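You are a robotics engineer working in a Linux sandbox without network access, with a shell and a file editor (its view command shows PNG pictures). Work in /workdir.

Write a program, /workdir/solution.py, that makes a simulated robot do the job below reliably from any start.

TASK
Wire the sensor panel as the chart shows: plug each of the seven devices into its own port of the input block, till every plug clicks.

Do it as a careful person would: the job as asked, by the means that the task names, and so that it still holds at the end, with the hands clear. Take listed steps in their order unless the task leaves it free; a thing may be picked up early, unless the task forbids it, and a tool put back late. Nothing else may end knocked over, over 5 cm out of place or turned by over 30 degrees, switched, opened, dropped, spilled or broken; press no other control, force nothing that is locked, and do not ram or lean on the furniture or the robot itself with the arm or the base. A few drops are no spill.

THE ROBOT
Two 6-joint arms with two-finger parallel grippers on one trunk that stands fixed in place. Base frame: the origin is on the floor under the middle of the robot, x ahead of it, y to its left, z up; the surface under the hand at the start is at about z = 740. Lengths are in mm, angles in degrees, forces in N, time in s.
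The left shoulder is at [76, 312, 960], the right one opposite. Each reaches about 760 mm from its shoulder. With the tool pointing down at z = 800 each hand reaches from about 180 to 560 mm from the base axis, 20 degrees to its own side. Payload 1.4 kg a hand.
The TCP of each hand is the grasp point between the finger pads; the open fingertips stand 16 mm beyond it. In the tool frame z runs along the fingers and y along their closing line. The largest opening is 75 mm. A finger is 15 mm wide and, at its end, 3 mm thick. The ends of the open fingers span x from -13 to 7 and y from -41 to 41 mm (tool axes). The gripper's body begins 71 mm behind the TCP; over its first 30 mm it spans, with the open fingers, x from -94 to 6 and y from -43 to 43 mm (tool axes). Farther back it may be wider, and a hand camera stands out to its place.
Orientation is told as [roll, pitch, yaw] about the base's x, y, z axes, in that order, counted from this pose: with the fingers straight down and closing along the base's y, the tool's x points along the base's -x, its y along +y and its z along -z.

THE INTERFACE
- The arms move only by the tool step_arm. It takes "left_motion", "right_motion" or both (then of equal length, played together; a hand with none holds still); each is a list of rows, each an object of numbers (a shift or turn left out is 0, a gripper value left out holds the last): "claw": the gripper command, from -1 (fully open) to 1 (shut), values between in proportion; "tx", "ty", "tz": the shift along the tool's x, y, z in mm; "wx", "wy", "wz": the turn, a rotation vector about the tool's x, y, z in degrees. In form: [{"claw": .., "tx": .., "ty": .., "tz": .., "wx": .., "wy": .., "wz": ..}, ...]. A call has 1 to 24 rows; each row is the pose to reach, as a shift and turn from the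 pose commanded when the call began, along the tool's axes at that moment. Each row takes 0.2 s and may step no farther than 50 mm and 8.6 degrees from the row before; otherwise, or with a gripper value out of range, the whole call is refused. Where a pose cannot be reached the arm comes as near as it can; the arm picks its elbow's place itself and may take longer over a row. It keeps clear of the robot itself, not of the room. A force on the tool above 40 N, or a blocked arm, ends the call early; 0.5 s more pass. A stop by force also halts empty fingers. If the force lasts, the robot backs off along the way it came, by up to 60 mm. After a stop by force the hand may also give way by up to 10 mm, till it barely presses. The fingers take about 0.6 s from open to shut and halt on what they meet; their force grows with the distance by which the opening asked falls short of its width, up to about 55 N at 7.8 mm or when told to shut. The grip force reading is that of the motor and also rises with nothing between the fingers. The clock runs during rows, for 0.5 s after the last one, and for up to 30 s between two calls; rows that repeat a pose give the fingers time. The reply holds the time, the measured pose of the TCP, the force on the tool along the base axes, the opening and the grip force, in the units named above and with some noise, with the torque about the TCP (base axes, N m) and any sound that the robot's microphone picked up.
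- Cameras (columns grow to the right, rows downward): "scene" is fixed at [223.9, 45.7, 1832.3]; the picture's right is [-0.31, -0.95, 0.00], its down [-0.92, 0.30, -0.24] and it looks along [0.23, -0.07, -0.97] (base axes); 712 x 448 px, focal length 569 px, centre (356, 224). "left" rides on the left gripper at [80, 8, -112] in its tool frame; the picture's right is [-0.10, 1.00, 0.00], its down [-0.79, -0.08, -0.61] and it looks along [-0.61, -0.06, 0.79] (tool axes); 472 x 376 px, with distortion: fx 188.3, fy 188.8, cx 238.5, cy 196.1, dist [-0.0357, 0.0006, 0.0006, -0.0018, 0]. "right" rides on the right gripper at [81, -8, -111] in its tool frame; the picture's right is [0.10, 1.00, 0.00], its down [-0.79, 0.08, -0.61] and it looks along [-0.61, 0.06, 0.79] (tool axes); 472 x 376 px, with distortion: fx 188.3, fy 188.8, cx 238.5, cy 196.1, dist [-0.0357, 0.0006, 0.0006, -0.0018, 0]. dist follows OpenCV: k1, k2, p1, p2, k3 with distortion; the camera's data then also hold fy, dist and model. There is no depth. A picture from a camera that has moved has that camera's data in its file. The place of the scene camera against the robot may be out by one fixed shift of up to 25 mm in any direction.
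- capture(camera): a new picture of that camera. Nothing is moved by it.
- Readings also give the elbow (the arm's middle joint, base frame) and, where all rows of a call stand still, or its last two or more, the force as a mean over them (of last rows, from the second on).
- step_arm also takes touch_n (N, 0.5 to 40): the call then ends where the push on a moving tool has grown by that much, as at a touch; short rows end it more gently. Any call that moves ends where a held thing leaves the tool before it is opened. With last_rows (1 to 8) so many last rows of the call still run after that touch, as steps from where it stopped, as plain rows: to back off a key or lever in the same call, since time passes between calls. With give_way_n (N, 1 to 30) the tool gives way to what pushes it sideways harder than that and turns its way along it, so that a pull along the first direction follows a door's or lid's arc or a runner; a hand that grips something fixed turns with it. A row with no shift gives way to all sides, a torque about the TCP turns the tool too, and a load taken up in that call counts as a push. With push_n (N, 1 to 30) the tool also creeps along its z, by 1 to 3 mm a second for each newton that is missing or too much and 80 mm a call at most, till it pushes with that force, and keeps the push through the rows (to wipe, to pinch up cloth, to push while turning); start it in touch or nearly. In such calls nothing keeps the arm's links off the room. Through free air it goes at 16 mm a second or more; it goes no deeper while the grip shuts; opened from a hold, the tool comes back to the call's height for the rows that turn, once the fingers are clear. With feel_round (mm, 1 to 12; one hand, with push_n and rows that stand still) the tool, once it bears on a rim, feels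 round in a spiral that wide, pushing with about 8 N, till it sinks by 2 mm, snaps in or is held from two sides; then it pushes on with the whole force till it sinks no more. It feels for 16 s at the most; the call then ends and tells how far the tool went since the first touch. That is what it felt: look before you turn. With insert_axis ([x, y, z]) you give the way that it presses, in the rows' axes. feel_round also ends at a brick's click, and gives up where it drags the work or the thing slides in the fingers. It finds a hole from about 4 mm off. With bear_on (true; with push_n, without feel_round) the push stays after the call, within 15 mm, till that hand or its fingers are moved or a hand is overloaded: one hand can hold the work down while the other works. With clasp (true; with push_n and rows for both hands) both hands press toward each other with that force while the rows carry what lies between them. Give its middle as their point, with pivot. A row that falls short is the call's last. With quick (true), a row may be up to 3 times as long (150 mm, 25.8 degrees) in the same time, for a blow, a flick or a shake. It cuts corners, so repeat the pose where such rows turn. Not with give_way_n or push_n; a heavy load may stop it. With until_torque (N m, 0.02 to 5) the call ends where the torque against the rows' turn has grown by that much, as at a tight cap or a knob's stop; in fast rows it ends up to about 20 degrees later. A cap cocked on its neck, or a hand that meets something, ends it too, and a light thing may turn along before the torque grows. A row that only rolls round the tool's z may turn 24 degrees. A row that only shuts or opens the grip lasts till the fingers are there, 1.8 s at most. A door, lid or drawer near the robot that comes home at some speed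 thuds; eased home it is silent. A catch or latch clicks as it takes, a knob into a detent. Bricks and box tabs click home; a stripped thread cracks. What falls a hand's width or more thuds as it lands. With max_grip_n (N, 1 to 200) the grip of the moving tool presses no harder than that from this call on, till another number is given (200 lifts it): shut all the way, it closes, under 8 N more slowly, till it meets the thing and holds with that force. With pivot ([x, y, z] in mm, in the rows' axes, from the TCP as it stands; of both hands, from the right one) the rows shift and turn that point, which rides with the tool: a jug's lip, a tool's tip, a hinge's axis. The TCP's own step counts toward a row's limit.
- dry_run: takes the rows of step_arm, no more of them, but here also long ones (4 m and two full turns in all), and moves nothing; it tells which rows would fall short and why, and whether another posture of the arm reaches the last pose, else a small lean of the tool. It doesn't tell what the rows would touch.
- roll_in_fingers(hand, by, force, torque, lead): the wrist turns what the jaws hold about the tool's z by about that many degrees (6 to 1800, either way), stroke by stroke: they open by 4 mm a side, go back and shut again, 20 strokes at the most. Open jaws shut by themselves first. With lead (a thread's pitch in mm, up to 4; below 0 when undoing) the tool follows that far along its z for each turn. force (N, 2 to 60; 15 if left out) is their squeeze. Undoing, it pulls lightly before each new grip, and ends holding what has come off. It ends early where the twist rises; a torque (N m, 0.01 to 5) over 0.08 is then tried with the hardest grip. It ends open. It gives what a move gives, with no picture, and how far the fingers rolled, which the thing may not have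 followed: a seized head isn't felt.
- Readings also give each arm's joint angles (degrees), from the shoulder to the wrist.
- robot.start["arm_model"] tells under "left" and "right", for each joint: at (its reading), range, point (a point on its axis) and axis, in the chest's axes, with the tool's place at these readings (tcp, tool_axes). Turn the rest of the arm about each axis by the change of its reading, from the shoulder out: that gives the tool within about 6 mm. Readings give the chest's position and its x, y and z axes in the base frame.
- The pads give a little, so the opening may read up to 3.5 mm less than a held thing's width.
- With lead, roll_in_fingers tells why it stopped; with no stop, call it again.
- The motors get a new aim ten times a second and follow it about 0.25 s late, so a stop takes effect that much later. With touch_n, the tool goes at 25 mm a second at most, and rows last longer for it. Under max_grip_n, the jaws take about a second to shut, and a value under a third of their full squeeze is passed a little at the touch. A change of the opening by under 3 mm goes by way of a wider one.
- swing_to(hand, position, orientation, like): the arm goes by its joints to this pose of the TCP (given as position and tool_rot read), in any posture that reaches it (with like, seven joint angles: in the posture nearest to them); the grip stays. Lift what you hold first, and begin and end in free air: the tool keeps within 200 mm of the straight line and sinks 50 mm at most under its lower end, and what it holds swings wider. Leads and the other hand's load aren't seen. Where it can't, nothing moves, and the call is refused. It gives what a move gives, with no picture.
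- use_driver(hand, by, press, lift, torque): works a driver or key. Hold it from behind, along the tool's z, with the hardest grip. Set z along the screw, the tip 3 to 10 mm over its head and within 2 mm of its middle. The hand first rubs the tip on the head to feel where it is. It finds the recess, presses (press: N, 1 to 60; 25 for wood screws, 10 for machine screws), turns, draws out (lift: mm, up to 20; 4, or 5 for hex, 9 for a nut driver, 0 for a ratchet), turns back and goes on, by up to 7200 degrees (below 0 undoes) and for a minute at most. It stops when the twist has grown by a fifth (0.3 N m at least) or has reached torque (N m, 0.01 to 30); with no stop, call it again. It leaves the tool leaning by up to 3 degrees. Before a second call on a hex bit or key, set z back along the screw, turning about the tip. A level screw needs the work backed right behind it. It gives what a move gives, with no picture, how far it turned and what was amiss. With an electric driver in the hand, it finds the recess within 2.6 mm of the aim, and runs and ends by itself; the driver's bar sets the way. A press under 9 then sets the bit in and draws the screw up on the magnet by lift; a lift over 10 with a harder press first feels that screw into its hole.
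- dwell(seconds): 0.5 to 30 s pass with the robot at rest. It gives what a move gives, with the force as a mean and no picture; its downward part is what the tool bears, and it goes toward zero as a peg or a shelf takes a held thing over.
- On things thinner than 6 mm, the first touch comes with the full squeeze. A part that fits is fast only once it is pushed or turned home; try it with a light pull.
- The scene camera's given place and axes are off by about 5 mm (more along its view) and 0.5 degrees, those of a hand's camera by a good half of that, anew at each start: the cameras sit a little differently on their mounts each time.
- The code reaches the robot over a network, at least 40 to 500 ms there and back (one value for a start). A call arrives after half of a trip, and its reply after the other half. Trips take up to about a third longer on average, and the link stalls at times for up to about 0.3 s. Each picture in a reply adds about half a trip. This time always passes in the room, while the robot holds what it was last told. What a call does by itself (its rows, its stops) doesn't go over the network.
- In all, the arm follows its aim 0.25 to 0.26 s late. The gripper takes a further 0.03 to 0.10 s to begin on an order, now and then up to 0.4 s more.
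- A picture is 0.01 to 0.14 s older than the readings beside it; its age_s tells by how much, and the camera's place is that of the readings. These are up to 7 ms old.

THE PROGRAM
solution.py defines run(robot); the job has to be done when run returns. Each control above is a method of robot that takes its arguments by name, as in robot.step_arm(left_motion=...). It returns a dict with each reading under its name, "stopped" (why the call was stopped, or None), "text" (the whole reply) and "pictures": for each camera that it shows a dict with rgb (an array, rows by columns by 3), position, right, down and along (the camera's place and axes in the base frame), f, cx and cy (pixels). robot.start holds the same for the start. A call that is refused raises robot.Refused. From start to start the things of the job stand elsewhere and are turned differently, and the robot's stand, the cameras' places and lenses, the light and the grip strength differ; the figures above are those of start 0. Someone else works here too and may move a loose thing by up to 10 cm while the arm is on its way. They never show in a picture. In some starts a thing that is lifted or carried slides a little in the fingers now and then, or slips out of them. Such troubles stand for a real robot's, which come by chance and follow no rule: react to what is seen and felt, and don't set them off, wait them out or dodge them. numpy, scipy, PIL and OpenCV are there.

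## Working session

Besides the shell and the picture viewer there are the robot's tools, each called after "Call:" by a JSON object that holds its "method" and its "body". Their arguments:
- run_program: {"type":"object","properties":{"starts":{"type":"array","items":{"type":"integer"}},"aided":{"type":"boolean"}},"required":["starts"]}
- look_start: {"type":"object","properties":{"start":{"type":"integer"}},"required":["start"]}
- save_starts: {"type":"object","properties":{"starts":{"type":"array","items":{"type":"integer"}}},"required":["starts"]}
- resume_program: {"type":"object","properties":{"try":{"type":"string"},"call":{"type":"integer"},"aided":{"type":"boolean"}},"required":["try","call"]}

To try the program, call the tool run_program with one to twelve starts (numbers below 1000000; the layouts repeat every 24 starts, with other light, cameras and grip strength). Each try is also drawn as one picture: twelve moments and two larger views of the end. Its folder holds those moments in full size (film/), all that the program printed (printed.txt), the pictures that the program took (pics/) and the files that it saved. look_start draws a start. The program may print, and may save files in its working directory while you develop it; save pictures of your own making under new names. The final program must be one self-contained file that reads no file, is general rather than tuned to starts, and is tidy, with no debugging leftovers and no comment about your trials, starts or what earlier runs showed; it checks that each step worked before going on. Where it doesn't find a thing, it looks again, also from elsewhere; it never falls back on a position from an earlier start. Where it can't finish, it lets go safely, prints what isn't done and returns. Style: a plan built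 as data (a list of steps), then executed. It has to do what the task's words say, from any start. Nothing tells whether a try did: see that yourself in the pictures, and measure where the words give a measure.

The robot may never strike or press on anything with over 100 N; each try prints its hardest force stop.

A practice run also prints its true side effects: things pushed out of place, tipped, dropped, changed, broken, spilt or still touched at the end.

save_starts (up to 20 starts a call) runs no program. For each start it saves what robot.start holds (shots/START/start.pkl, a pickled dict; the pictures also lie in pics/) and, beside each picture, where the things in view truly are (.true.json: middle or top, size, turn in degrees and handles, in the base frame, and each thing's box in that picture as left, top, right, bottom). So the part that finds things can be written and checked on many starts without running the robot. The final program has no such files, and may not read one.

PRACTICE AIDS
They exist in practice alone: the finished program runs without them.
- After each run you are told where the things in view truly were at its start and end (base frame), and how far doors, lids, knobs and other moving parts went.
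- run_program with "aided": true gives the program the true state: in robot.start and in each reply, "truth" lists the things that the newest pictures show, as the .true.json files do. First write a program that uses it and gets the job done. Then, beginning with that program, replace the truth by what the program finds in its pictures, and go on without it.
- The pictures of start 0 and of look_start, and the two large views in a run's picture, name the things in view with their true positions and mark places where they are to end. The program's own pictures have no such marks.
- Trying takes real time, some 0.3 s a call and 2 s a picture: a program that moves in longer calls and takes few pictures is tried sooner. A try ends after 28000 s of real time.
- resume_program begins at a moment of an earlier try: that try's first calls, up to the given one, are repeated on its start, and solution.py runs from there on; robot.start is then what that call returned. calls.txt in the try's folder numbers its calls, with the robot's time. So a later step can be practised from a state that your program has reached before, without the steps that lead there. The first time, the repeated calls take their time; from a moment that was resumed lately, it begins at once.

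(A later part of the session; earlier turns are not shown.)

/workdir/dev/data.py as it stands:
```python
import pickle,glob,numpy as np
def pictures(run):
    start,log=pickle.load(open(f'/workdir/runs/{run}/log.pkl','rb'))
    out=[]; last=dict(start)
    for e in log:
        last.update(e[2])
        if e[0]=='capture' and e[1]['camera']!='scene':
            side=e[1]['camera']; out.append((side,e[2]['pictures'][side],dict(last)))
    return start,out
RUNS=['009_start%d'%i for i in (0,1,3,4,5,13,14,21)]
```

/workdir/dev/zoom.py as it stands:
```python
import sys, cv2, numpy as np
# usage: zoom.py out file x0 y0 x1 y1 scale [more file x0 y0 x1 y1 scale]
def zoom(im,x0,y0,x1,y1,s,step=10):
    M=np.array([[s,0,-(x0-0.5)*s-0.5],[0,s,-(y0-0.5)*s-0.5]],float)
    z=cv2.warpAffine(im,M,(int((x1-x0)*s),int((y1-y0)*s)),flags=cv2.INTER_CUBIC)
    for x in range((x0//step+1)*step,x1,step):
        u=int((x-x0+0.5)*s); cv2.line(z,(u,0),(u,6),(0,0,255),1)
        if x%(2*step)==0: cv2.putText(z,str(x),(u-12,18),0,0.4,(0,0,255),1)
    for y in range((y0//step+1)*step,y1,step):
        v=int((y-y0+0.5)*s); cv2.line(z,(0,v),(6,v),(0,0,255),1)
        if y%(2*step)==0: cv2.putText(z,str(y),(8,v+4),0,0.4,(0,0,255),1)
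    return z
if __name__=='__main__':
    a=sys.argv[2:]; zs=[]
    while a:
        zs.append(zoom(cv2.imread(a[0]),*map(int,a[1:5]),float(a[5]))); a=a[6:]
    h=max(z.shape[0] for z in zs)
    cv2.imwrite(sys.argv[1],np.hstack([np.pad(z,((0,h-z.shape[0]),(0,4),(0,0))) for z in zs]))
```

```bash
cd /workdir && cat src/c_panel.py src/d_hand.py src/e_plugs.py src/f_chain.py
```

```text
# ---------------------------------------------------------------- the panel
# Panel frame: origin on the table under the panel's middle, x away from the robot, y to the left.

PLATE, BLOCK = (104.6, 184.5), (95.2, 51.5)        # half sizes
DEVICE_HALF_WIDTH, DEVICE_FROM, DEVICE_TO = 14.9, 113.0, 181.5
PLATE_TOP = 8.3
BOX_TOP, SOCKET_TOP = PLATE_TOP + 22.0, PLATE_TOP + 27.6
DEVICE_SOCKET_Y, PORT_Y = 127.9, 21.0
BORE = {'yellow': 4.2, 'green': 5.05, 'black': 5.9}
DEVICES = {'NETWORK': (72, 1, 'green'), 'BIN A': (24, 1, 'yellow'), 'BIN B': (-24, 1, 'yellow'), 'BIN C': (-72, 1, 'yellow'),
           'SUPPLY': (72, -1, 'black'), 'NEST': (24, -1, 'yellow'), 'VACUUM': (-24, -1, 'yellow')}
PORTS = {'NET': (72, 1, 'green'), '1': (24, 1, 'yellow'), '3': (-24, 1, 'yellow'), '5': (-72, 1, 'yellow'),
         '24 V': (72, -1, 'black'), '2': (24, -1, 'yellow'), '6': (-72, -1, 'yellow')}
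SOCKETS = {name: np.array([x, side * y, SOCKET_TOP])
           for table, y in ((DEVICES, DEVICE_SOCKET_Y), (PORTS, PORT_Y)) for name, (x, side, _) in table.items()}
CAP = np.array([-24, -PORT_Y, PLATE_TOP + 32.7])


def device_box(name):
    x, side, _ = DEVICES[name]
    near, far = sorted([side * DEVICE_FROM, side * DEVICE_TO])
    return np.array([x - DEVICE_HALF_WIDTH, near, PLATE_TOP]), np.array([x + DEVICE_HALF_WIDTH, far, BOX_TOP])


def panel_outline():
    outline = Outline()
    outline.add_box([-PLATE[0], -PLATE[1], 0], [*PLATE, PLATE_TOP], 'yellow', 1, 5)
    outline.add_box([-BLOCK[0], -BLOCK[1], PLATE_TOP], [*BLOCK, BOX_TOP], 'light', 0, 5)
    for name, (x, side, colour) in DEVICES.items():
        channel, sign = ('light', -1) if colour == 'black' else (colour, 1)
        outline.add_box(*device_box(name), channel, sign, 4)
        for edge, y in itertools.product((-1, 1), np.linspace(145, 177, 8)):
            outline.add([x + 8.3 * edge, side * y, BOX_TOP + 0.2], [0, 1, 0], [edge, 0, 0], channel, -sign)
    for name, (_, _, colour) in {**DEVICES, **PORTS}.items():
        outline.add_dark_disc(SOCKETS[name], BORE[colour], name)
    outline.add_dark_disc(CAP, 9.1)
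    for x, y in itertools.product((-96, 96), (-90, 90)):
        outline.add_dark_disc(np.array([x, y, PLATE_TOP]), 3.35)
    return outline.finish()


PANEL = panel_outline()


def panel_pattern(points):
    """Weights of table, yellow and green at these points of the panel's plan."""
    x, y = points[..., 0], points[..., 1]
    beyond = np.maximum(np.abs(x) - PLATE[0], np.abs(y) - PLATE[1])
    weights = np.stack([np.where(beyond < 0, -1.0, 0.5 * (beyond < 25)), -1.0 * (beyond < 0), 0.0 * x], -1)
    for name, (_, _, colour) in DEVICES.items():
        low, high = device_box(name)
        if colour != 'black':
            weights[(x > low[0]) & (x < high[0]) & (y > low[1]) & (y < high[1]), 1 if colour == 'yellow' else 2] = 3.0
    return weights.astype(np.float32)


def find_panel(view, table_z):
    """Searches a whole picture for the panel. Gives the camera's pose in the panel frame, share and information."""
    cell, eye = 4.0, view.told[:3, 3]
    xs, ys = eye[0] + np.arange(-500, 501, cell), eye[1] + np.arange(-600, 601, cell)
    uv = view.project(grid(xs, ys, [table_z + 0.7 * BOX_TOP]).reshape(len(xs), len(ys), 3), view.told)
    yellow, green = sample(view.channel['yellow'], uv), sample(view.channel['green'], uv)
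    plan = np.dstack([ramp(-yellow, 0.08, 0.16), ramp(yellow, 0.25, 0.45), ramp(green, 0.3, 0.5) * (yellow > -0.1)])
    plan = (plan * view.shows(uv)[..., None]).astype(np.float32)
    span = np.arange(-232, 233, cell)
    cells = grid(span, span, [0]).reshape(len(span), len(span), 3)
    guesses = []
    for turn in range(-32, 33, 4):
        score = cv2.matchTemplate(plan, panel_pattern(cells @ rot(UP, turn)), cv2.TM_CCORR)
        i, j = np.unravel_index(score.argmax(), score.shape)
        guesses.append((score[i, j], turn, xs[i] - span[0], ys[j] - span[0]))
    _, turn, x, y = max(guesses)
    return lock_on_panel(view, inv(pose(rot(UP, turn), [x, y, table_z])) @ view.told)


def lock_on_panel(view, T, without=()):
    """Fits the panel's outline from a rough pose, starting again from poses near it until the fit is clear."""
    random = np.random.default_rng(0)
    in_sight = PANEL.point[view.shows(view.project(PANEL.point, T))]
    middle = pose(np.eye(3), in_sight.mean(0) if len(in_sight) else np.zeros(3))
    best = (T, 0.0, np.zeros((6, 6)))
    for attempt in range(16):
        jolt = random.normal(size=6) * [5, 5, 8, 0.05, 0.05, 0.03] * (attempt > 0)
        guess = nudged(middle, jolt) @ inv(middle) @ (best[0] if attempt % 2 else T)
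        fit = PANEL.track(view, guess, [12, 12, 10, 8, 8, 6, 6, 5, 4, 3, 2, 2], (20, 0.08), without)
        best = max(best, fit, key=lambda fit: fit[1])
        if best[1] > 0.7:
            break
    return best


# ---------------------------------------------------------------- the hand's shape (tool frame)

PAD = np.array([0.0, 0.0, 11.0])        # the point between the pads that is put on a plug's axis
FINGER_Z = [-52, -40, -32, -25, -20, -12, -8, 0, 3, 13, 16]
FINGER_BACK = [-92, -48, -36, -31.8, -28.8, -24, -21.7, -16.5, -14.6, -5.2, -3]     # x of the slanted edge
FINGER_THICKNESS = [25, 19.2, 15.9, 12.9, 10.8, 7.4, 6.6, 5.1, 4.6, 2.8, 2.5]
FINGER_FRONT = 7.0      # x of the straight edge, on the camera's side


def hand_silhouette(gap):
    """Convex pieces of the gripper that its own camera sees."""
    def piece(outline, side=1, offset=0.0):
        return np.array([[FINGER_FRONT, side * (offset + y), z] for y, z in outline], float)
    pieces = [piece([(-37, -63), (37, -63), (38, -90), (20, -101), (20, -112), (-20, -112), (-20, -101), (-38, -90)])]
    for side in (-1, 1):
        pieces.append(np.vstack([piece([(0, 16), (3, 16), (7.4, -12), (0, -12)], side, gap / 2), [-25, side * gap / 2, -12]]))
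        pieces.append(np.vstack([piece([(0, -12), (7.4, -12), (21, -42), (25, -62), (10, -80), (0, -80)], side, gap / 2),
                                 [[-25, side * gap / 2, -12], [-60, side * gap / 2, -60]]]))
    return pieces


def finger_outline(gap):
    outline, faces = Outline(), ([1, 0, 0], [-1, 0, 0])
    for side in (-1, 1):
        def outer(z):
            return np.array([FINGER_FRONT, side * (gap / 2 + np.interp(z, FINGER_Z, FINGER_THICKNESS)), z])

        def inner(z):
            return np.array([np.interp(z, FINGER_Z, FINGER_BACK), side * gap / 2, z])

        for edge, out, lowest in ((outer, side, -39), (inner, -side, -31)):
            for z in np.arange(lowest, 13, 1.5):
                outline.add(edge(z), unit(edge(z + 0.3) - edge(z - 0.3)), [0, out, 0], 'light', -1, faces)
        for y in (0.3, 0.8, 1.3):
            outline.add([FINGER_FRONT, side * (gap / 2 + y), 14.6], [0, 1, 0], UP, 'light', -1, faces)
    return outline.finish()


@functools.lru_cache
def hand_balls(gap):
    """Balls (x, y, z, radius) that fill the fingers, the gripper's body, the wrist and the camera on its stalk."""
    balls = [[x, y, z, 12] for x, y, z in grid([-82, -57, -32, -6], [-31, -10, 10, 31], [-76, -95])]
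    balls += [[-44, 0, -130, 35], [-44, 0, -167, 45], [-44, 0, -230, 45], [87, -6, -119, 15], [87, 6, -119, 15]]
    balls += [[x, 0, -128, 10] for x in (5, 25, 45, 65)] + [[-94, y, -71, 0] for y in (-43, -21, 0, 21, 43)]
    for side, z in itertools.product((-1, 1), (16, 13, 8, 3, -4, -12, -22, -32, -42, -52)):
        back, thickness = np.interp(z, FINGER_Z, FINGER_BACK), np.interp(z, FINGER_Z, FINGER_THICKNESS)
        for x in np.linspace(back, FINGER_FRONT, 2 + int((FINGER_FRONT - back) / 12)):
            taper = np.interp(x, [back, FINGER_FRONT], [0.6 if z > -50 else 1, 1])
            balls += [[x, side * (gap / 2 + y), z, 0] for y in (0, thickness * taper)]
    return np.array(balls, float)


# ---------------------------------------------------------------- plugs and cables

PLUG_LENGTH, BODY_FROM, BODY_TO, BODY_RADIUS, REST_HEIGHT = 54.0, 22.0, 40.0, 7.6, 8.0
CABLE_RADIUS, CABLE_LENGTH, CABLE_STEP = 2.3, 295.0, 7.0


def plug_radius(back):
    """Radius of a plug so far behind its tip: nose, nut, coloured body, taper, cable."""
    return np.interp(back, [0, 10.9, 11, BODY_FROM - 0.1, BODY_FROM, BODY_TO, PLUG_LENGTH], [5, 5, 9, 9, BODY_RADIUS, BODY_RADIUS, CABLE_RADIUS + 0.5])


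def plug_probes():
    """Places on and beside a plug (back from the tip, sideways), and whether they should have its colour."""
    probes = []
    for back in np.arange(25, 53, 3.0):
        radius = plug_radius(back)
        probes += [(back, side * (radius - 1.5), 1) for side in (-1, 1)] + [(back, side * (radius + 1.5), -1) for side in (-1, 1)]
    for side in (-4.5, -1.5, 1.5, 4.5):
        probes += [(BODY_FROM + step, side, 1) for step in (1.5, 3.5)] + [(BODY_FROM - step, side, -1) for step in (1.5, 3.5)]
    probes += [(back, 0, 1) for back in (30, 38, 46, 55)] + [(back, side * 12, -1) for back in (28, 42) for side in (-1, 1)]
    return np.array(probes).T


PROBE_BACK, PROBE_SIDE, PROBE_SIGN = plug_probes()
PROBE_RISE = np.sqrt(np.maximum(plug_radius(np.maximum(PROBE_BACK, BODY_FROM)) ** 2 - PROBE_SIDE ** 2, 0)) * (PROBE_BACK < BODY_FROM + 4)


@dataclass(eq=False)
class Plug:
    colour: str
    tip: np.ndarray
    axis: np.ndarray        # the way the nose points
    score: float = 0.0
    cable: np.ndarray = None        # points along its cable

    def at(self, back):
        return self.tip - np.multiply.outer(back, self.axis)


def tint(view, colour, widened=False):
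    """Per pixel: 0.5 where it has this colour, -0.5 where it has not; and whether the pixel can tell."""
    if (colour, widened) not in view.tints:
        r, g, b = np.moveaxis(view.rgb, 2, 0)
        if colour == 'yellow':
            level = ramp(view.channel['yellow'], 0.05, 0.5)
        elif colour == 'green':
            level = ramp((g - np.maximum(r, 0.8 * b)) / (r + g + b + 40), 0.02, 0.18)
        else:
            bright = (view.rgb.max(2) + 1.5 * np.maximum(b - r, 0)) / view.table_level
            around = cv2.morphologyEx(cv2.blur(bright, (3, 3)), cv2.MORPH_CLOSE, np.ones((27, 27)))       # allows for shadows
            level = 1 - ramp(bright / np.clip(around, 0.55, 1.5), 0.33, 0.65)
        alike = [device_box(name) for name in DEVICES if colour in (DEVICES[name][2], 'black')]
        alike += [PANEL.boxes[1]] * (colour == 'black')
        known = ~view.blind & ~(view.cover([grid(*zip(low, high + [0, 0, 4])) for low, high in alike], 2) & (level > 0.2))
        known[[0, -1]] = known[:, [0, -1]] = False
        level = cv2.dilate(level * known, np.ones((3, 3))) if widened else level
        view.tints[colour, widened] = np.dstack([(level - 0.5) * known, known]).astype(np.float32)
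    return view.tints[colour, widened]


def probe_plugs(view, colour, tips, axes):
    """How well each probe of each supposed plug agrees with the picture, and whether it is in sight."""
    toward = view.T[:3, 3] - (tips - 30 * axes)
    side = unit(np.cross(axes, toward))
    points = (tips[:, None] - PROBE_BACK[:, None] * axes[:, None] + PROBE_SIDE[:, None] * side[:, None]
              + PROBE_RISE[:, None] * np.cross(side, axes)[:, None])
    seen = sample(tint(view, colour), view.project(points))
    clear = ~PANEL.hides(view.T[:3, 3], tips - 30 * axes)[:, None]
    return 2 * seen[..., 0] * PROBE_SIGN * clear, seen[..., 1] * clear


def plug_evidence(views, colour, tips, axes):
    """Agreement (up to 1) of the probes on each plug and of those beside it; what few pictures show counts for less."""
    groups = np.stack([PROBE_SIGN > 0, PROBE_SIGN < 0], 1).astype(np.float32)
    agreement, count = 0.0, 0.3 * groups.sum(0)
    for view in views:
        agrees, known = probe_plugs(view, colour, tips, axes)
        agreement, count = agreement + agrees @ groups, count + known @ groups
    return agreement / count


def plug_score(views, plug):
    evidence = plug_evidence(views, plug.colour, plug.tip[None], plug.axis[None])
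    return float(min(evidence.mean(), evidence.min() + 0.25))


def climb(score, start, spread, rounds=9, count=160):
    """Cross-entropy search for the highest score near `start`."""
    random = np.random.default_rng(0)
    mean, covariance = np.array(start, float), np.diag(np.square(spread))
    for _ in range(rounds):
        trials = random.multivariate_normal(mean, covariance, count)
        best = trials[np.argsort(score(trials))[-count // 8:]]
        covariance = 0.25 * covariance + 0.75 * (best - mean).T @ (best - mean) / len(best)
        mean = best.mean(0)
    return mean


def fit_plug(views, plug, shift=3.0, turn=8.0):
    """The plug's pose refined against the pictures. It can't lie in the table, and mostly lies on it."""
    def unpack(trials):
        axes = heading(trials[:, 3], trials[:, 4])
        return trials[:, :3] + 30 * axes, axes

    def score(trials):
        tips, axes = unpack(trials)
        lowest = np.min([tips[:, 2] - back * axes[:, 2] - radius for back, radius in ((2, 4), (12, 8), (36, 7.6))], 0)
        return plug_evidence(views, plug.colour, tips, axes).mean(1) - 0.006 * np.minimum(np.abs(lowest), 4 - np.minimum(lowest, 0))

    start = [*plug.at(30), bearing_of(plug.axis), rise_of(plug.axis)]
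    tips, axes = unpack(climb(score, start, [shift] * 3 + [turn] * 2)[None])
    fitted = Plug(plug.colour, tips[0], axes[0])
    fitted.score = plug_score(views, fitted)
    if abs(fitted.axis[2] - 0.07) < 0.1 and fitted.at(30)[2] < REST_HEIGHT + 2:
        fitted.axis = unit(fitted.axis * [1, 1, 0])
        fitted.tip = np.array([*fitted.tip[:2], REST_HEIGHT])
    return fitted


def slide_plug(view, plug, directions, spread, turn=0.0):
    """The plug shifted along these directions only, and turned about the vertical, to where one picture shows it."""
    spread = np.r_[spread, max(turn, 1e-3)]

    def unpack(trials):
        axes = heading(bearing_of(plug.axis) + trials[:, -1], rise_of(plug.axis))
        return plug.at(30) + trials[:, :-1] @ directions + 30 * axes, axes

    def score(trials):
        return plug_evidence([view], plug.colour, *unpack(trials)).mean(1) - ((trials / spread) ** 2).sum(1) / 150

    best = climb(score, np.zeros(len(spread)), spread, rounds=6, count=120)[None]
    tips, axes = unpack(best)
    return Plug(plug.colour, tips[0], axes[0], score(best)[0])


def is_credible(views, plug):
    """A loose plug is seen from two places, rests on something, and a cable leaves it."""
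    spine = plug.at(np.arange(2, PLUG_LENGTH, 5))
    room = np.minimum(PANEL.distance(spine), spine[:, 2]) - plug_radius(np.arange(2, PLUG_LENGTH, 5))
    return (plug.score > 0.3 and -4 < room.min() < 14 and sum(plug_score([view], plug) > 0.25 for view in views) >= 2
            and cable_evidence(views, plug.colour, plug.at(np.array([56.0, 60, 64]))).mean() > 0.1)


def find_plugs(views, colour, area, seated):
    """The plugs of one colour over these points (x, y) of the table, other than the seated ones."""
    seeds = np.vstack([np.c_[area, np.full(len(area), z)] for z in np.arange(REST_HEIGHT, 50, 5.5)])
    cross = np.array([[0, 0, 0], [4.5, 0, 0], [-4.5, 0, 0], [0, 4.5, 0], [0, -4.5, 0]])
    for offsets, needed in ((cross[:1], 0.1), (cross, 0.15)):
        seen = sum(sample(tint(view, colour), view.project(seeds[:, None] + offsets)).mean(1) for view in views)
        level = seen[:, 0] / (seen[:, 1] + 0.5)
        seeds, level = seeds[level > needed], level[level > needed]
    seeds = seeds[np.argsort(-level)]
    seeds = seeds[PANEL.distance(seeds) > 5]
    axes = heading(*grid(np.arange(0, 360, 15), [0, -22]).T)
    guesses = []
    while len(seeds) and len(guesses) < 150:
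        scores = plug_evidence(views, colour, seeds[0] + 32 * axes, axes).mean(1)
        guesses.append(Plug(colour, seeds[0] + 32 * axes[scores.argmax()], axes[scores.argmax()], scores.max()))
        seeds = seeds[np.linalg.norm(seeds - seeds[0], axis=1) > 6]
    plugs = []

    def is_new(plug):
        return all(np.linalg.norm(other.at(np.arange(20, 54, 4)) - plug.at(32), axis=1).min() > least
                   for others, least in ((plugs, 11), (seated, 15)) for other in others)

    for guess in sorted(guesses, key=lambda plug: -plug.score)[:40]:
        if guess.score > 0.2 and is_new(guess):
            plug = fit_plug(views, guess)
            if is_new(plug) and is_credible(views, plug):
                plugs.append(plug)
    return plugs


def cable_evidence(views, colour, points):
    """Above zero where the pictures agree that a cable of this colour may be."""
    total, count = 0.0, 0.0
    for view in views:
        level, known = sample(tint(view, colour, widened=True), view.project(points)).T
        known = known * ~PANEL.hides(view.T[:3, 3], points)
        total, count = total + known * np.clip(4 * level + 0.6, -1.4, 1.0), count + known
    return total / np.maximum(count, 3)


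def trace_cable(views, plug, others):
    """Follows a plug's cable through the pictures. Gives (evidence, path) for each of the other plugs it may end at."""
    step, width = CABLE_STEP, 120
    bends = np.vstack([[0, 0], 0.2 * heading(np.arange(0, 360, 60))[:, :2], 0.45 * heading(np.arange(0, 360, 30))[:, :2]])
    paths, ways, scores = plug.at(PLUG_LENGTH) + grid(*[[-1.5, 0, 1.5]] * 3)[:, None], np.tile(-plug.axis, (27, 1)), np.zeros(27)
    endings = {}
    for count in range(1, int((CABLE_LENGTH + 30) / step)):
        across = unit(np.cross(ways, [0.01, 0.02, 1]))
        turned = unit(ways[:, None] + bends[:, :1] * across[:, None] + bends[:, 1:] * np.cross(ways, across)[:, None]).reshape(-1, 3)
        parent = np.repeat(np.arange(len(ways)), len(bends))
        points = paths[parent, -1] + step * turned
        points[:, 2] = np.maximum(points[:, 2], CABLE_RADIUS)
        turned = unit(points - paths[parent, -1])
        total = scores[parent] + cable_evidence(views, plug.colour, points) - 2.5 * ((turned - ways[parent]) ** 2).sum(1)
        order = np.argsort(-total)
        cells = np.round(points[order] / 3.5) @ [1e6, 1e3, 1]
        keep = order[np.sort(np.unique(cells, return_index=True)[1])[:width]]
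        paths, ways, scores = np.concatenate([paths[parent[keep]], points[keep, None]], 1), turned[keep], total[keep]
        if count * step > CABLE_LENGTH - 35:
            for number, other in enumerate(others):
                arrived = (np.linalg.norm(paths[:, -1] - other.at(PLUG_LENGTH), axis=1) < 7) & (ways @ other.axis > 0.6)
                if other is not plug and arrived.any() and scores[arrived][0] / count > endings.get(number, (-9,))[0]:
                    endings[number] = (scores[arrived][0] / count, paths[arrived][0])
    return endings, (scores[0] / count, paths[0])


# ---------------------------------------------------------------- the arms

class Chain:
    """An arm's kinematics in the base frame."""

    JOINTS = [0, 1, 3, 4, 5, 6]

    def __init__(self, start, side):
        model, chest = start['arm_model'][side], np.array(start['chest position'])
        self.at = np.array(model['at'])[self.JOINTS]
        self.low, self.high = np.array(model['range'])[self.JOINTS].T
        self.point = np.array(model['point'])[self.JOINTS] + chest
        self.axis = unit(model['axis'])[self.JOINTS]
        self.tool = pose(squared_up(model['tool_axes']), model['tcp'] + chest)

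    def forward(self, q):
        """The tool's pose, and a point and the direction of each joint's axis."""
        R, p = np.eye(3), np.zeros(3)
        points, axes = [], []
        for axis, point, angle in zip(self.axis, self.point, np.radians(q - self.at)):
            points.append(R @ point + p)
            axes.append(R @ axis)
            turn = cv2.Rodrigues(axis * angle)[0]
            p, R = p + R @ (point - turn @ point), R @ turn
        return pose(R, p) @ self.tool, np.array(points), np.array(axes)

    def solve(self, T, q, margin):
        """Joint angles for T, at least `margin` degrees within their ranges, and by how much they miss it."""
        low, high = self.low + margin, self.high - margin
        low[2] += 5 * margin        # a stretched elbow positions poorly
        q = np.clip(q, low, high)
        for _ in range(25):
            (F, points, axes), before = self.forward(q), q
            error = np.r_[T[:3, 3] - F[:3, 3], 200 * cv2.Rodrigues(T[:3, :3] @ F[:3, :3].T)[0].ravel()]
            if np.linalg.norm(error) < 0.1:
                break
            J = np.vstack([np.cross(axes, F[:3, 3] - points).T, 200 * axes.T])
            step = np.degrees(np.linalg.solve(J.T @ J + 30 * np.eye(6), J.T @ error))
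            q = np.clip(q + step / max(1, np.abs(step).max() / 25), low, high)
            if np.abs(q - before).max() < 0.002:
                break
        return q, np.linalg.norm(error)
```

```bash
cd /workdir && cat dev/devtools.py build.py dev/sum.py dev/tru2.py dev/cage.py dev/tr.sh dev/show.py; ls; ls runs 2>/dev/null | tail -20
```

```text
import pickle as _pickle, time as _time, traceback as _traceback
np.set_printoptions(precision=1, suppress=True, linewidth=250, legacy='1.25')
_DEV = {'calls': 0, 't': 0, 'trace': None}


def note(*a):
    if _DEV['trace'] is None:
        _DEV['trace'] = open('trace.txt', 'w')
    text = ' '.join(np.array2string(x, precision=2 if np.abs(x).max() <= 1 else 1) if isinstance(x, np.ndarray) else str(x) for x in a).replace('array', '')
    print(f"#{_DEV['calls']} t{_DEV['t']:.0f} c{_time.process_time():.0f}", text, file=_DEV['trace'], flush=True)


def _dump(item):
    with open('views.pkl', 'ab') as f:
        _pickle.dump(item, f)


def keep(arm, view):
    view.call = _DEV['calls']
    _dump(('view', dict(call=view.call, side=arm.side, rgb=view.rgb.astype(np.uint8), T=view.T, focus=view.focus, centre=view.centre, dist=view.distortion,
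                        state={k: v for k, v in vars(arm).items() if k not in ('robot', 'chain', 'sightings')}, gap=arm.gap, mount=arm.mount, locked=view.locked, level=view.table_level, base=arm.base, told=view.told, q=arm.q)))


def keep_scene(job, arm):
    b = job.bench
    _dump(('scene', dict(call=_DEV['calls'], side=arm.side, views=[v.call for v in job.views], plugs=[(p.colour, p.tip, p.axis, p.score) for p in b.loose[arm.sign]],
                         cables=[p.cable for p in b.loose[arm.sign]], plugged=list(b.plugged), arches=dict(b.arches), top=b.top, bare=b.seen_bare,
                         arm={k: v for k, v in vars(arm).items() if k not in ('robot', 'chain')}, chain=vars(arm.chain))))


class _Spy:
    def __init__(self, robot):
        self._robot, self.start, self.Refused = robot, robot.start, robot.Refused

    def __getattr__(self, name):
        def call(**kw):
            r = getattr(self._robot, name)(**kw)
            _DEV['calls'] += 1
            _DEV['last'] = r
            _DEV['t'] = r.get('t', _DEV['t'])
            if name != 'capture':
                side = 'left' if 'left_motion' in kw or kw.get('hand') == 'left' else 'right'
                extra = [l for l in r['text'].split('\n') if not l.startswith(('left_', 'right_', 'chest', 't:', 'left joints', 'right joints', 'stops so far'))]
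                options = {k: v for k, v in kw.items() if 'motion' not in k and k not in ('insert_axis', 'like', 'position', 'orientation')}
                if extra or options:
                    note('  call', name, side, 'F', r[side + '_ft_force'], 'gap', r[side + '_finger_gap'], options or '', [e[:150] for e in extra])
            return r
        return call


_run = run


def run(robot):
    try:
        _run(_Spy(robot))
    except Exception:
        note(_traceback.format_exc())
        raise


def restore(robot, run, call):
    """Job state as it was at about this call of an earlier run."""
    import glob
    f, scenes, views = open(glob.glob(f'/workdir/runs/{run}/views.pkl')[0], 'rb'), [], []
    while True:
        try:
            kind, d = _pickle.load(f)
        except Exception:
            break
        if d['call'] <= call and kind != 'move':
            (scenes if kind == 'scene' else views).append(d)
    job = Job.__new__(Job)
    job.arms, job.bench, job.views = {}, Bench(), []
    for sc in scenes:
        arm = Arm.__new__(Arm)
        vars(arm).update(sc['arm'])
        arm.chain = Chain.__new__(Chain)
        vars(arm.chain).update(sc['chain'])
        for v in views:
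            if v['side'] == arm.side and 'state' in v:
                vars(arm).update(v['state'])
        arm.robot, arm.aim, arm.aim_is_sure = robot, None, False
        arm.take(robot.start)
        job.arms[arm.side] = arm
        b = job.bench
        b.plugged, b.arches, b.seen_bare = list(sc['plugged']), dict(sc['arches']), sc['bare']
        b.loose[arm.sign] = [Plug(*p, c) for p, c in zip(sc['plugs'], sc['cables'])]
    job.bench.note_table([])
    job.bench.arrange()
    _DEV['calls'] = call
    return job


def true_plug(arm, near):
    """The true plug nearest to this point of the panel frame."""
    near = placed(inv(arm.base), near)
    plugs = [t for t in _DEV['last'].get('truth', []) if t['name'].endswith('plug')]
    if not plugs:
        return None
    t = min(plugs, key=lambda t: np.linalg.norm(near - t['centre']))
    return t['centre'], 'tilt', t['tilt'], 'yaw', t['yaw'], t['foot_top_z']


cv2.setNumThreads(1)


def truth(name, arm, held, picture=False):
    if 'truth' not in arm.robot.start:
        return
    if picture:
        keep_quiet = arm.robot.capture(camera=arm.side)
    mine = moved(held, arm.tool())
    near = placed(inv(arm.base), mine.at(26.5))
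    plugs = [t for t in _DEV['last'].get('truth', []) if t['name'].endswith('plug')]
    if plugs:
        t = min(plugs, key=lambda t: np.linalg.norm(near - t['centre']))
        note('TRUTH', repr((name, arm.side, mine.at(26.5).round(1).tolist(), mine.axis.round(3).tolist(), arm.tool()[:3, 1].round(3).tolist(), t['centre'], t['tilt'], t['yaw'], t['foot_top_z'])))


def watch(name, job, arm):
    if 'truth' not in arm.robot.start or job.bench.plugged and job.bench.plugged[-1] in DEVICES:
        return
    r = arm.robot.capture(camera='scene')
    now = [(*placed(arm.base, t['centre']).round().astype(int).tolist(), int(t['yaw']), int(t['tilt'])) for t in r['truth'] if t['name'].endswith('plug')]
    old = _DEV.get('plugs', [])
    note('WATCH', name, [p for p in now if not old or min(np.linalg.norm(np.subtract(p[:3], o[:3])) for o in old) > 6])
    _DEV['plugs'] = now
import glob,sys,re
src=''.join(open(f).read() for f in sorted(glob.glob('/workdir/src/*.py')))
if 'final' in sys.argv:
    src=''.join(l for l in src.splitlines(True) if not l.rstrip().endswith('#DEV'))
else:
    src+=open('/workdir/dev/devtools.py').read()
    for a in sys.argv[1:]:
        src+='\n'+(open(a).read() if a.endswith('.py') else a)+'\n'
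compile(src,'solution.py','exec')
open('/workdir/solution.py','w').write(src)
print(len(src.splitlines()),'lines')
# sum.py RUNPREFIX [only bad] : one line per attempt
import sys,re,glob
def nums(s): return [float(x) for x in re.findall(r'-?\d+\.?\d*(?:e-?\d+)?',s)]
for d in sorted(glob.glob(f'/workdir/runs/{sys.argv[1]}*')):
    print('==',d.split('/')[-1]); line=''; step=''; last=None; rep=0; hs=0; first=True
    def flush(end):
        global line,last,rep
        out=f'{step} {line}{end}'
        if not line and out==last: return
        last=out; print(out.replace('-0 ','0 ').replace('-0,','0,').replace('-0)','0)').replace('/-0/','/0/')); line=''
    for l in open(d+'/trace.txt'):
        m=re.match(r'#(\d+) t\d+ c\d+ +(.*)',l)
        if not m: continue
        c,t=m.groups()
        if t.startswith('=== STEP'):
            if line: flush('OK')
            step=re.findall(r"'([^']*)'",t); step=step[0] if step else ''
        elif t.startswith('SETBACK'): flush('!! '+t[8+len(step)+1:])
        elif t.startswith('NO CLICK'): flush('NC')
        elif t.startswith('chosen'): line+=f'#{c} g'+re.sub(r'[\s.]+',' ',t[6:]).replace('[ ','[').replace(' ]',']').strip()+' '; first=True
        elif t.startswith('at grip'): line+=f'z{nums(t)[-1]:.0f}'
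        elif t.startswith('regrip from'): line+=f'R#{c} '; first=True
        elif t.startswith('held back'): n=nums(t); line+=f'b{n[0]:.0f}d{n[1]:.0f}s{n[2]:.0f} '; hs=0
        elif t.startswith('hold gap'):
            n=nums(t); hs+=1
            if hs<2 or abs(n[1])>3: line+=f'h{n[0]:.0f}/{n[1]:.0f} '
        elif t.startswith('before'):
            y=nums(t[t.index('yaw'):]); line+=(f'y{y[0]:.0f}#{c}' if first else ''); first=False
        elif t.startswith('lowered'): n=nums(t); line+=f'({n[0]:.0f},{n[1]:.0f},{n[2]:.0f})'
        elif t.startswith('pressed'): line+='C' if t.endswith('True') else 'p'
        elif t.startswith('pulled'): line+=f'^{nums(t)[0]:.0f} '
        elif 'leant' in t or 'stopped in' in t: line+=f'<STOP#{c}>'
    if line: flush('OK')
exec(open('/workdir/dev/tru.py').read().split("if __name__")[0])
run,a,b=sys.argv[1],int(sys.argv[2]),int(sys.argv[3])
line=''
for r in rows(run):
    if a<=r['c']<=b:
        t=r['tilt']-r['mytilt']
        if r['name'] in('lying','carried','before') and line: print(line); line=''
        line+=f" #{r['c']}{r['name'][:2]}[{r['e'][0]:.0f},{r['e'][1]:.0f},{r['e'][2]:.0f}|t{r['tilt']:.0f} m{r['mytilt']:.0f}]".replace('-0','0')
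print(line)
exec(open('/workdir/dev/tru.py').read().split("if __name__")[0])
for d in sorted(glob.glob(f'/workdir/runs/{sys.argv[1]}*')):
    run=d.split('/')[-1]; R=list(rows(run)); out=[]
    for i,r in enumerate(R):
        if r['name']=='carried':
            prev=R[i-2]['name'] if i>1 else ''
            fresh=R[i-1]['name']=='hold' and R[i-2]['name']=='lying' and R[i-3]['name'] not in ('carried','lying')
            L=[]
            for s in R[i+1:i+6]:
                if s['name']=='lying': L.append(s)
                else: break
            if L and fresh:
                s=L[0]; up=lambda s:s['tilt']-(180-s['mytilt'])
                sock=r['step']; dev=[d for d,p in WIRING if p==sock]
                where=''
                if dev:
                    v=s['centre']-6.5*s['axis']-SOCKETS[dev[0]]; where=f"r{np.hypot(*v[:2]):.0f} tw{(bearing_of(s['axis'])-bearing_of(v)+180)%360-180:.0f}"
                out.append(f"{sock}#{r['c']} {where} up{up(r):.0f}>{up(s):.0f} e{s['e'][0]:.0f},{s['e'][2]:.0f}")
    print(run[-2:],' | '.join(out))
#!/bin/bash
# tr.sh run from to [extra exclude regex]
awk -v a=$2 -v b=$3 '{n=substr($1,2)+0} n>=a && n<=b' /workdir/runs/$1/trace.txt | grep -v -E "${4:-look |follow|route cost|yaws}" | sed -E -e 's/ t[0-9]+ c[0-9]+//' -e 's/\(the readings are from.*//' -e 's/  +/ /g' -e 's/\[ /[/g' | cut -c1-${W:-200}
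# show.py run scale cols call...   (call may be sN for the survey ending at N)
exec(open('/workdir/dev/new.py').read())
run,s,cols=sys.argv[1],float(sys.argv[2]),int(sys.argv[3])
views,scenes=load(run); ims=[]
for a in sys.argv[4:]:
    sc=scenes[int(a[1:])] if a[0]=='s' else None
    for c in (sc['views'] if sc else [int(a)]):
        v=mkview(views[c]); im=bgr(v,s)
        if im.mean()<70: im=np.clip(im*(70/im.mean()),0,255).astype(np.uint8)
        if sc:
            for i,p in enumerate(sc['plugs']):
                draw_plug(im,v,Plug(*p),s); cv2.putText(im,str(i),tuple((v.project(p[1]+8*p[2])*s).astype(int).tolist()),0,0.45,(255,255,255),1)
            for P in sc['cables']: draw_path(im,v,P,s)
            for P in sc['arches'].values(): draw_path(im,v,P[::2],s,(255,255,0))
        im=im[:int(300*s)]
        cv2.putText(im,str(c),(4,16),0,0.55,(0,255,255),2); ims.append(im)
cv2.imwrite('/workdir/tmp/a.png',tile(ims,cols))
build.py
dev
pics
runs
shots
solution.py
src
start0
tmp
017_start16
018_start0
018_start1
018_start2
018_start3
019_start1
019_start4
019_start5
019_start6
019_start7
019_start8
020_start6
020_start7
020_start8
021_start1
021_start4
021_start5
021_start7
021_start8
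021_start9
```

```bash
cd /workdir && python3 dev/sum.py 021_start7; python3 dev/sum.py 021_start9;  python3 dev/sum.py 021_start1 | cut -c1-260; nproc; free -g
```

```text
== 021_start7
NETWORK #33 g[59 0 10 32] z-0b35d2s-1 h14/-1 y-35#56(-3,0,-5)C^3 OK
NET #77 g[85 0 0 32 33] z-1b35d4s-2 h14/0 R#88 z0b30d2s2 h14/1 y-25#103(0,0,-3)C^3 OK
SUPPLY #123 g[70 0 20 32 33] z-0b32d2s-2 h14/0 R#135 z1b39d1s0 z1b38d1s-1 z1b40d2s0 h14/2 NC
SUPPLY R#160 z1b38d1s0 z-1b38d3s0 z1b38d1s0 h14/0 y20#187(0,-1,-3)C^0 OK
24 V #208 g[55 0 0 32] z-1b33d3s0 h14/0 y20#224(0,0,-3)C^0 OK
BIN B #244 g[59 0 0 32] z2b35d0s-1 h14/1 y-20#269(0,0,-5)C^1 OK
1 #290 g[85 0 0 32 33] z-0b33d3s3 h14/0 R#301 z1b32d1s1 h14/0 y-20#314(-1,0,-5)C^1 OK
VACUUM #334 g[59 0 0 32] z1b32d1s-3 h14/0 y20#357(1,0,-4)C^1 OK
2 #378 g[63 0 0 32] z1b36d1s1 h14/1 y20#395(2,1,-3)C^0 OK
BIN A #415 g[59 0 0 32] z2b32d0s-1 h14/1 y-75#436(-1,0,-3)C^1 OK
3 #457 g[85 0 0 32 33] z-0b36d3s0 h14/0 R#469 z1b30d1s1 h15/0 y-20#483(0,0,-5)C^0 OK
BIN C #502 g[59 0 0 32] z1b32d1s-2 h14/0 y-20#523(-1,0,-4)pC^0 OK
5 #546 g[63 0 10 32] z1b32d1s0 h15/1 y-20#564(-1,1,-5)pC^0 OK
NEST #586 g[59 0 0 32] z1b33d1s0 h14/0 y75#607(-1,-2,0)(-3,-2,0)(-14,5,-5)(0,0,-4)C^1 OK
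6 #655 g[85 0 0 32 33] z-2b34d5s0 h14/0 R#667 z2b31d0s0 h14/1 y20#680(0,2,-5)pC^0 OK
== 021_start9
NETWORK #33 g[59 8 10 32] z-1b35d1s4 h14/1 y-30#54(-4,0,-6)C^1 OK
NET #75 g[85 0 0 32 33] z0b33d2s-2 h14/1 R#87 z-2b33d4s2 h14/0 y-25#100(4,-1,0)(-4,0,-3)C^1 OK
SUPPLY #130 g[59 0 0 32] z1b35d1s2 h14/1 y20#153(-2,1,-4)C^1 OK
24 V #174 g[85 0 0 32 33] z1b32d2s-1 h14/0 R#186 z1b30d1s-1 h14/3 y25#199(2,-1,-2)pC^1 OK
BIN B #221 g[59 0 0 32] z1b33d2s2 h14/0 y-20#244(0,-1,-5)C^0 OK
1 #265 g[63 0 0 32] z0b32d2s-1 h14/1 y-20#281(-2,0,-6)C^0 OK
VACUUM #301 g[59 0 0 32] z3b34d-1s1 h14/1 y20#324(1,0,-3)pC^0 OK
2 #347 g[59 0 0 32] z2b34d-0s1 h14/1 y20#365(3,4,-1)(-3,1,-1)(-14,-2,-6)(1,0,-5)C^0 OK
BIN A #411 g[63 0 0 32] z0b34d2s2 h14/0 y-65#434(-1,0,-4)C^1 OK
3 #455 g[100 0 20 32 33] z0b30d2s2 h14/-1 R#466 z0b30d2s-2 h14/1 y-20#481(4,0,-2)ppppp(-7,0,-3)ppppph14/-7 (-10,2,-9)ppppph14/-10 (1,0,-13)pppppNC
3 R#562 z0b52d2s3 z-0b51d2s3 z0b51d2s3 h10/2 NC
3 R#582 z-0b30d2s-2 h2/-1 !! the plug is not in the fingers
3 #604 g[56 0 0 32] z-1b30d3s0 h14/2 y-20#622(-2,-2,-6)C^1 OK
BIN C #641 g[59 0 0 32] z1b32d1s0 h14/1 y-20#663(0,-1,-6)C^1 OK
5 #684 g[63 0 10 32] z-0b34d2s0 h14/2 y-20#701(-2,1,-6)C^1 OK
NEST #721 g[59 0 0 32] z3b34d-0s1 h14/-1 y75#743(-2,0,-3)pC^0 OK
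6 #766 g[85 0 0 32 33] z1b34d2s-2 h14/0 R#779 z3b24d-0s-1 z2b24d-0s-1 z2b24d-0s-1 h17/0 NC
6 R#800 z3b23d-1s1 z2b23d-0s1 z2b23d-0s1 h18/0 NC
6 R#822 z2b20d-0s1 z2b19d-0s2 z2b20d-0s2 h18/0 NC
6 !! the plug does not click
6 #857 g[63 0 0 32] z2b34d-0s1 h14/0 y20#873(1,0,-4)C^0 OK
== 021_start1
NETWORK #33 g[100 15 -20 32 33] z-2b33d-1s-2 h15/-2 R#44 z-0b34d2s-1 h14/2 y-35#62(7,4,1)(-6,0,-3)ppppp(-12,0,-12)ppppp(2,-1,-12)pppppNC
NETWORK R#131 z4b30d-2s7 h8/18 !! the plug is not in the fingers
NETWORK #156 g[55 0 0 32] z2b33d1s-3 h14/-1 y-30#179(1,0,-3)C^1 OK
NET #200 g[54 0 0 32] z-1b34d3s0 h14/2 y-20#216(-1,1,-4)C^1 OK
SUPPLY #236 g[59 0 -10 32] z1b32d1s5 h14/0 y20#257(1,0,-2)C^1 OK
24 V #278 g[85 0 0 32 33] z-0b33d3s-2 h14/0 R#289 z1b31d1s0 h14/2 y25#305(4,1,0)(-3,1,1)(-11,-2,-4)pppp<STOP#334>ph14/6 (4,0,-10)pppp<STOP#353>pNC
24 V R#361 z1b30d1s0 h14/4 y25#378(2,0,-1)pp(-2,1,1)pp(-12,-1,0)(3,0,-3)C^0 OK
BIN B #431 g[59 0 0 32] z1b33d1s-2 h14/1 y-20#456(1,0,-6)C^0 OK
1 #477 g[85 0 0 32 33] z-0b33d3s-3 h14/0 R#489 z2b32d1s0 h14/0 y-20#504(5,3,0)(0,0,-2)C^2 OK
VACUUM #534 g[59 0 0 32] z2b34d0s0 h14/0 y20#557(1,0,-3)C^0 OK
2 #578 g[63 0 -10 32] z1b32d1s-1 h14/0 y20#597(3,3,0)(-2,1,0)(-12,0,-2)pppp<STOP#626>ph14/-7 (3,3,-3)pppp<STOP#646>pNC
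2 R#654 z2b29d1s2 h14/2 y20#672(0,1,1)pph14/-5 NC
2 R#686 z2b29d-0s0 h17/0 y20#700(8,2,4)(0,2,1)pp(-7,4,0)(1,2,-5)C^0 OK
BIN A #748 g[59 0 0 32] z1b30d1s0 h14/2 y-75#772(-1,7,0)(-5,4,0)(-12,6,-5)(5,4,-1)NC
BIN A R#811 z2b35d-0s0 h14/1 y-70#833(-3,6,-1)(-6,3,-2)(-12,4,-6)(5,5,-1)NC
BIN A R#872 z2b31d-0s1 h14/0 y-75#895(-1,2,0)(-7,6,0)(-10,2,-1)(0,0,-5)C^1 OK
3 #945 g[59 0 0 32] z1b31d2s-7 h14/0 y-20#965(7,1,0)(2,0,-2)C^2 OK
BIN C #994 g[59 0 -10 32] !! the plug is not where it was
BIN C #1010 g[85 0 -20 20 33] z-0b34d3s1 h14/4 R#1023 z1b33d2s9 h14/2 y-20#1044(8,0,0)(0,0,-4)ppppC^1 OK
5 #1083 g[100 0 0 32 33] z0b34d2s-4 h14/0 R#1095 z1b30d1s-2 h14/2 y-20#1110(0,5,-4)(0,1,-2)ppppph14/-8 (-12,3,-14)ppppph14/-10 (4,1,-12)pppppNC
5 R#1181 z1b41d1s0 z1b40d1s0 z1b40d1s0 h15/1 y-20#1205(-1,2,-14)ppppph14/11 (-5,1,-12)ppppph14/-6 (-9,1,-14)ppppph14/-6 (2,2,-14)pppppNC
5 R#1287 z2b32d0s-5 h14/-2 h14/-4 y-20#1306(0,0,-11)ppppph14/-6 (-5,2,-13)ppppp(-10,2,-13)ppppph12/6 (4,1,-13)p<STOP#1375>pNC
5 !! the plug does not click
5 #1393 g[100 0 0 32 33] z-2b33d3s1 h14/0 R#1406 z0b41d2s0 z1b40d1s-1 z1b40d1s0 h14/2 y-20#1426(5,-1,-1)NC
5 R#1435 z1b42d2s0 z1b42d1s0 z1b42d1s0 h14/2 NC
5 R#1453 z1b37d1s0 z1b37d2s0 z1b37d1s0 h14/1 y-20#1471(-1,0,-6)pC^1 OK
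NEST #1493 g[59 0 0 32] z1b32d1s-1 h14/0 y75#1516(-3,0,0)(-5,-2,0)(-9,1,0)(0,0,-3)C^0 OK
6 #1564 g[85 0 0 32 33] z-0b35d3s0 h14/0 R#1576 z2b31d0s0 h14/1 y20#1589(1,2,-4)pC^0 OK
2
               total        used        free      shared  buff/cache   available
Mem:               3           0           2           0           0           3
Swap:              0           0           0
```

```bash
cd /workdir && cat dev/tru.py dev/new.py; ls runs/021_start7; tail -40 runs/021_start7/printed.txt; ls runs/021_start7/film
```

```text
exec(open('/workdir/dev/new.py').read())
import re
def rows(run):
    views,scenes=load(run); o=inv(next(iter(scenes.values()))['arm']['base'])[:3,3]
    O=np.array([round((o[0]-25)/50)*50+25.3, round((o[1]+15)/50)*50-15,740]); step=''
    for l in open(f'/workdir/runs/{run}/trace.txt'):
        if '=== STEP plug_in' in l: step=re.findall(r"'([^']*)'",l)[0]
        if 'TRUTH' in l:
            c=int(l.split()[0][1:]); name,side,mine,axis,ty,centre,tilt,yaw,ft=eval(l[l.index('TRUTH')+6:])
            mine,axis,ty=map(np.array,(mine,axis,ty)); e=np.array(centre)-O-mine; deep=np.cross(ty,axis)*-1
            yield dict(c=c,step=step,name=name,e=np.array([e@deep,e@ty,e@axis]),tilt=tilt,mytilt=math.degrees(math.acos(axis[2])),centre=np.array(centre)-O,mine=mine,axis=axis,ty=ty,deep=deep,yaw=yaw)
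if __name__=='__main__':
  for run in sys.argv[1].split(','):
    line=''; n=0
    for r in rows(run):
        if r['name']=='lying':
            if n>1: print(line)
            line=f"{run[-2:]} {r['step']} #{r['c']}"; n=0
        if r['name']=='before' : n+=2
        if n<=2 and r['name'] in ('lying','hold','before','lowered'):
            line+=f" {r['name'][:2]}[{r['e'][0]:.0f},{r['e'][1]:.0f},{r['e'][2]:.0f}|{r['tilt']-r['mytilt']:.0f}]".replace('-0','0')
    if n>1: print(line)
import glob,os,sys,pickle,time
sys.path.insert(0,'/workdir/dev')
for _f in sorted(glob.glob('/workdir/src/*.py')):
    exec(compile(open(_f).read(),_f,'exec'))
from data import *
from zoom import zoom
np.set_printoptions(precision=2,suppress=True,linewidth=200)
def tile(ims,cols):
    h=max(i.shape[0] for i in ims); w=max(i.shape[1] for i in ims)
    rows=(len(ims)+cols-1)//cols
    M=np.zeros((rows*h,cols*w,3),np.uint8)
    for k,i in enumerate(ims): M[(k//cols)*h:(k//cols)*h+i.shape[0],(k%cols)*w:(k%cols)*w+i.shape[1]]=i
    return M
def bgr(view,s=1):
    return cv2.resize(np.ascontiguousarray(view.rgb[:,:,::-1]).clip(0,255).astype(np.uint8),None,fx=s,fy=s,interpolation=cv2.INTER_CUBIC)
def overlay(view,M,T,s=2,without=()):
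    im=bgr(view,s)
    idx,uv,n,off,found=M.match(view,T,2,without)
    for p,o,f in zip(uv,off,found):
        cv2.circle(im,tuple(((p+0.5)*s-0.5).round().astype(int)),1,(0,255,0) if f and abs(o)<0.8 else (0,0,255),-1)
    return im
def reading_of(rep,side):
    return pose(Rotation.from_euler('xyz',rep[side+'_tool_rot'],degrees=True).as_matrix()@DOWN_POSE,rep[side+'_position'])
def load(run):
    f=open(glob.glob(f'/workdir/runs/{run}*/views.pkl')[0] if '_' in run else run,'rb'); views={}; scenes={}
    while True:
        try: k,d=pickle.load(f)
        except Exception: break
        if k!='move': (views if k=='view' else scenes)[d['call']]=d
    return views,scenes
def mkview(d):
    T=d['told']
    v=View(dict(rgb=d['rgb'],f=d['focus'][0],fy=d['focus'][1],cx=d['centre'][0],cy=d['centre'][1],dist=d['dist'],right=T[:3,0],down=T[:3,1],along=T[:3,2],position=T[:3,3]))
    v.T=d['T']; v.blind=v.cover(hand_silhouette(d['gap']),2,d['mount']); v.table_level=d['level']; v.call=d['call']; v.locked=d['locked']
    return v
def mkarm(sc):
    a=Arm.__new__(Arm); vars(a).update(sc['arm']); a.chain=Chain.__new__(Chain); vars(a.chain).update(sc['chain']); return a
def draw_plug(im,v,p,s,col=(0,0,255)):
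    toward=v.T[:3,3]-p.at(30); side=unit(np.cross(p.axis,toward))
    b=np.array([0,10.9,11,21.9,22,40,54]); r=plug_radius(b)
    P=np.vstack([p.at(b)+r[:,None]*side,(p.at(b)-r[:,None]*side)[::-1]])
    cv2.polylines(im,[np.round(((v.project(P)+.5)*s-.5)*8).astype(np.int32)],True,col,1,cv2.LINE_AA,3)
def draw_path(im,v,P,s,col=(255,0,255)):
    for u in v.project(P): cv2.circle(im,tuple(np.round((u+.5)*s-.5).astype(int).tolist()),1,col,-1)
def note(*a): pass
def keep(*a): pass
calls.txt
film
film.png
pics
printed.txt
solution.py
trace.txt
views.pkl
00_0s.png
01_86s.png
02_190s.png
03_292s.png
04_456s.png
05_602s.png
06_707s.png
07_811s.png
08_961s.png
09_1093s.png
10_1108s.png
11_1234s.png
```

```bash
cd /workdir && python3 dev/sum.py 021_start5 | cut -c1-200 | head -48; grep -l feel_round runs/*/solution.py tmp/*/* 2>/dev/null | head; ls runs
```

```text
== 021_start5
NETWORK #33 g[85 15 0 32 33] !! the plug is not where it was
NETWORK #47 g[70 15 20 32 33] z-1b35d-0s0 h14/3 R#58 z3b39d-1s0 z2b37d-0s0 h14/1 y-30#85(-3,0,-5)C^1 OK
NET #106 g[85 0 0 32 33] z5b36d-2s-1 h14/0 R#119 z1b38d1s-1 z0b38d2s-1 z1b36d1s0 h14/0 y-25#137(0,0,-4)C^2 OK
SUPPLY #157 g[59 0 0 32] z0b35d2s3 h14/0 y20#177(-1,0,-6)C^1 OK
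24 V #198 g[100 -15 -20 32 33] z1b34d2s-1 h15/-4 R#210 z4b35d-2s3 h14/-2 h13/-18 NC
24 V R#226 z1b34d1s3 h0/-3 !! the plug is not in the fingers
24 V #248 g[70 0 0 32 33] z0b36d2s2 h16/-9 R#262 <STOP#265>z2b30d-0s4 h14/-2 h14/4 y25#277(-4,-1,-12)ppppph14/-6 (-6,-2,-14)ppppp(-13,-1,-12)(0,0,-14)pppppNC
24 V R#346 z2b30d0s8 h14/-1 y25#363(-2,0,-11)ppppp(-6,-2,-9)pppp<STOP#396>p(-13,-1,-12)ppppp(2,-1,-12)p<STOP#431>pNC
24 V R#439 z2b29d0s9 h14/-1 y25#455(-2,1,-11)ppppp(-9,0,-12)ppppp(-14,-1,-13)(0,0,-13)pppppNC
24 V !! the plug does not click
24 V #533 g[120 15 0 32 33] z3b34d-6s-1 h0/0 !! the plug is not in the fingers
24 V #557 g[85 -15 20 32 33] z-1b32d-1s4 h14/8 R#569 z1b29d1s9 z3b36d-0s4 h14/-8 h14/-8 y25#589(-4,0,-13)ppppp(-9,-2,-11)ppppp(-12,-1,-11)ppppp(2,-1,-11)pppppNC
24 V R#668 z3b29d-1s8 h13/-4 <STOP#679>!! the lead has slipped out of the fingers
24 V !! no plug can be taken
BIN B #718 g[59 0 0 32] z1b33d1s2 h14/0 y-20#737(1,0,-4)pC^1 OK
1 #760 g[63 -8 10 32] z1b31d-1s-1 h15/1 y-15#777(2,0,-6)C^1 OK
VACUUM #797 g[59 0 0 32] z1b31d1s4 h14/1 y20#820(-2,0,-5)C^0 OK
2 #841 g[63 0 0 32] z1b31d1s0 h14/1 y20#857(0,0,-4)C^0 OK
BIN A #877 g[59 0 0 32] z1b32d2s1 h14/0 y-100#899(-5,3,0)(-8,1,1)(-12,0,0)(-1,1,-3)C^1 OK
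3 #949 g[85 0 0 32 33] z-0b32d3s-4 h14/-1 R#961 z1b34d1s0 h14/1 y-20#976(6,0,-1)(0,0,-3)C^1 OK
BIN C #1005 g[59 0 0 32] z2b33d0s3 h14/0 y-20#1028(4,0,0)(2,1,-3)pC^0 OK
5 #1061 g[85 0 0 32 33] z0b35d2s-3 h14/2 R#1072 z1b35d1s-1 h14/2 y-20#1087(4,0,-3)C^0 OK
NEST #1107 g[85 -15 -20 32 33] z1b36d-2s0 h14/2 R#1121 z3b42d-1s0 z3b42d-1s0 z3b42d-1s0 h15/0 NC
NEST R#1150 z3b42d-1s0 z3b42d-1s0 z3b42d-1s0 h14/0 NC
NEST R#1179 z3b40d-1s0 z3b40d-1s0 z3b40d-1s0 h14/1 NC
NEST !! the plug does not click
NEST #1220 g[63 0 0 32] z2b34d0s7 h14/-2 y65#1243(2,-5,0)(-1,-4,1)(-6,-2,1)(3,-2,0)NC
NEST R#1279 z2b34d-0s0 h14/0 y70#1299(2,0,-2)C^0 OK
6 #1320 g[59 0 0 32] z2b34d0s2 h14/1 y20#1335(1,0,-5)C^0 OK
runs/007_start16/solution.py
runs/008_start16/solution.py
runs/010_start16/solution.py
runs/010_start5/solution.py
runs/011_start16/solution.py
runs/012_start16/solution.py
runs/012_start3/solution.py
runs/013_start16/solution.py
003_start23
004_start16
005_start15
005_start16
006_start16
007_start16
008_start16
009_start0
009_start1
009_start13
009_start14
009_start21
009_start3
009_start4
009_start5
010_start16
010_start5
011_start16
012_start16
012_start3
013_start16
014_start16
014_start5
015_start16
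016_start16
016_start3
016_start5
017_start15
017_start16
018_start0
018_start1
018_start2
018_start3
019_start1
019_start4
019_start5
019_start6
019_start7
019_start8
020_start6
020_start7
020_start8
021_start1
021_start4
021_start5
021_start7
021_start8
021_start9
```

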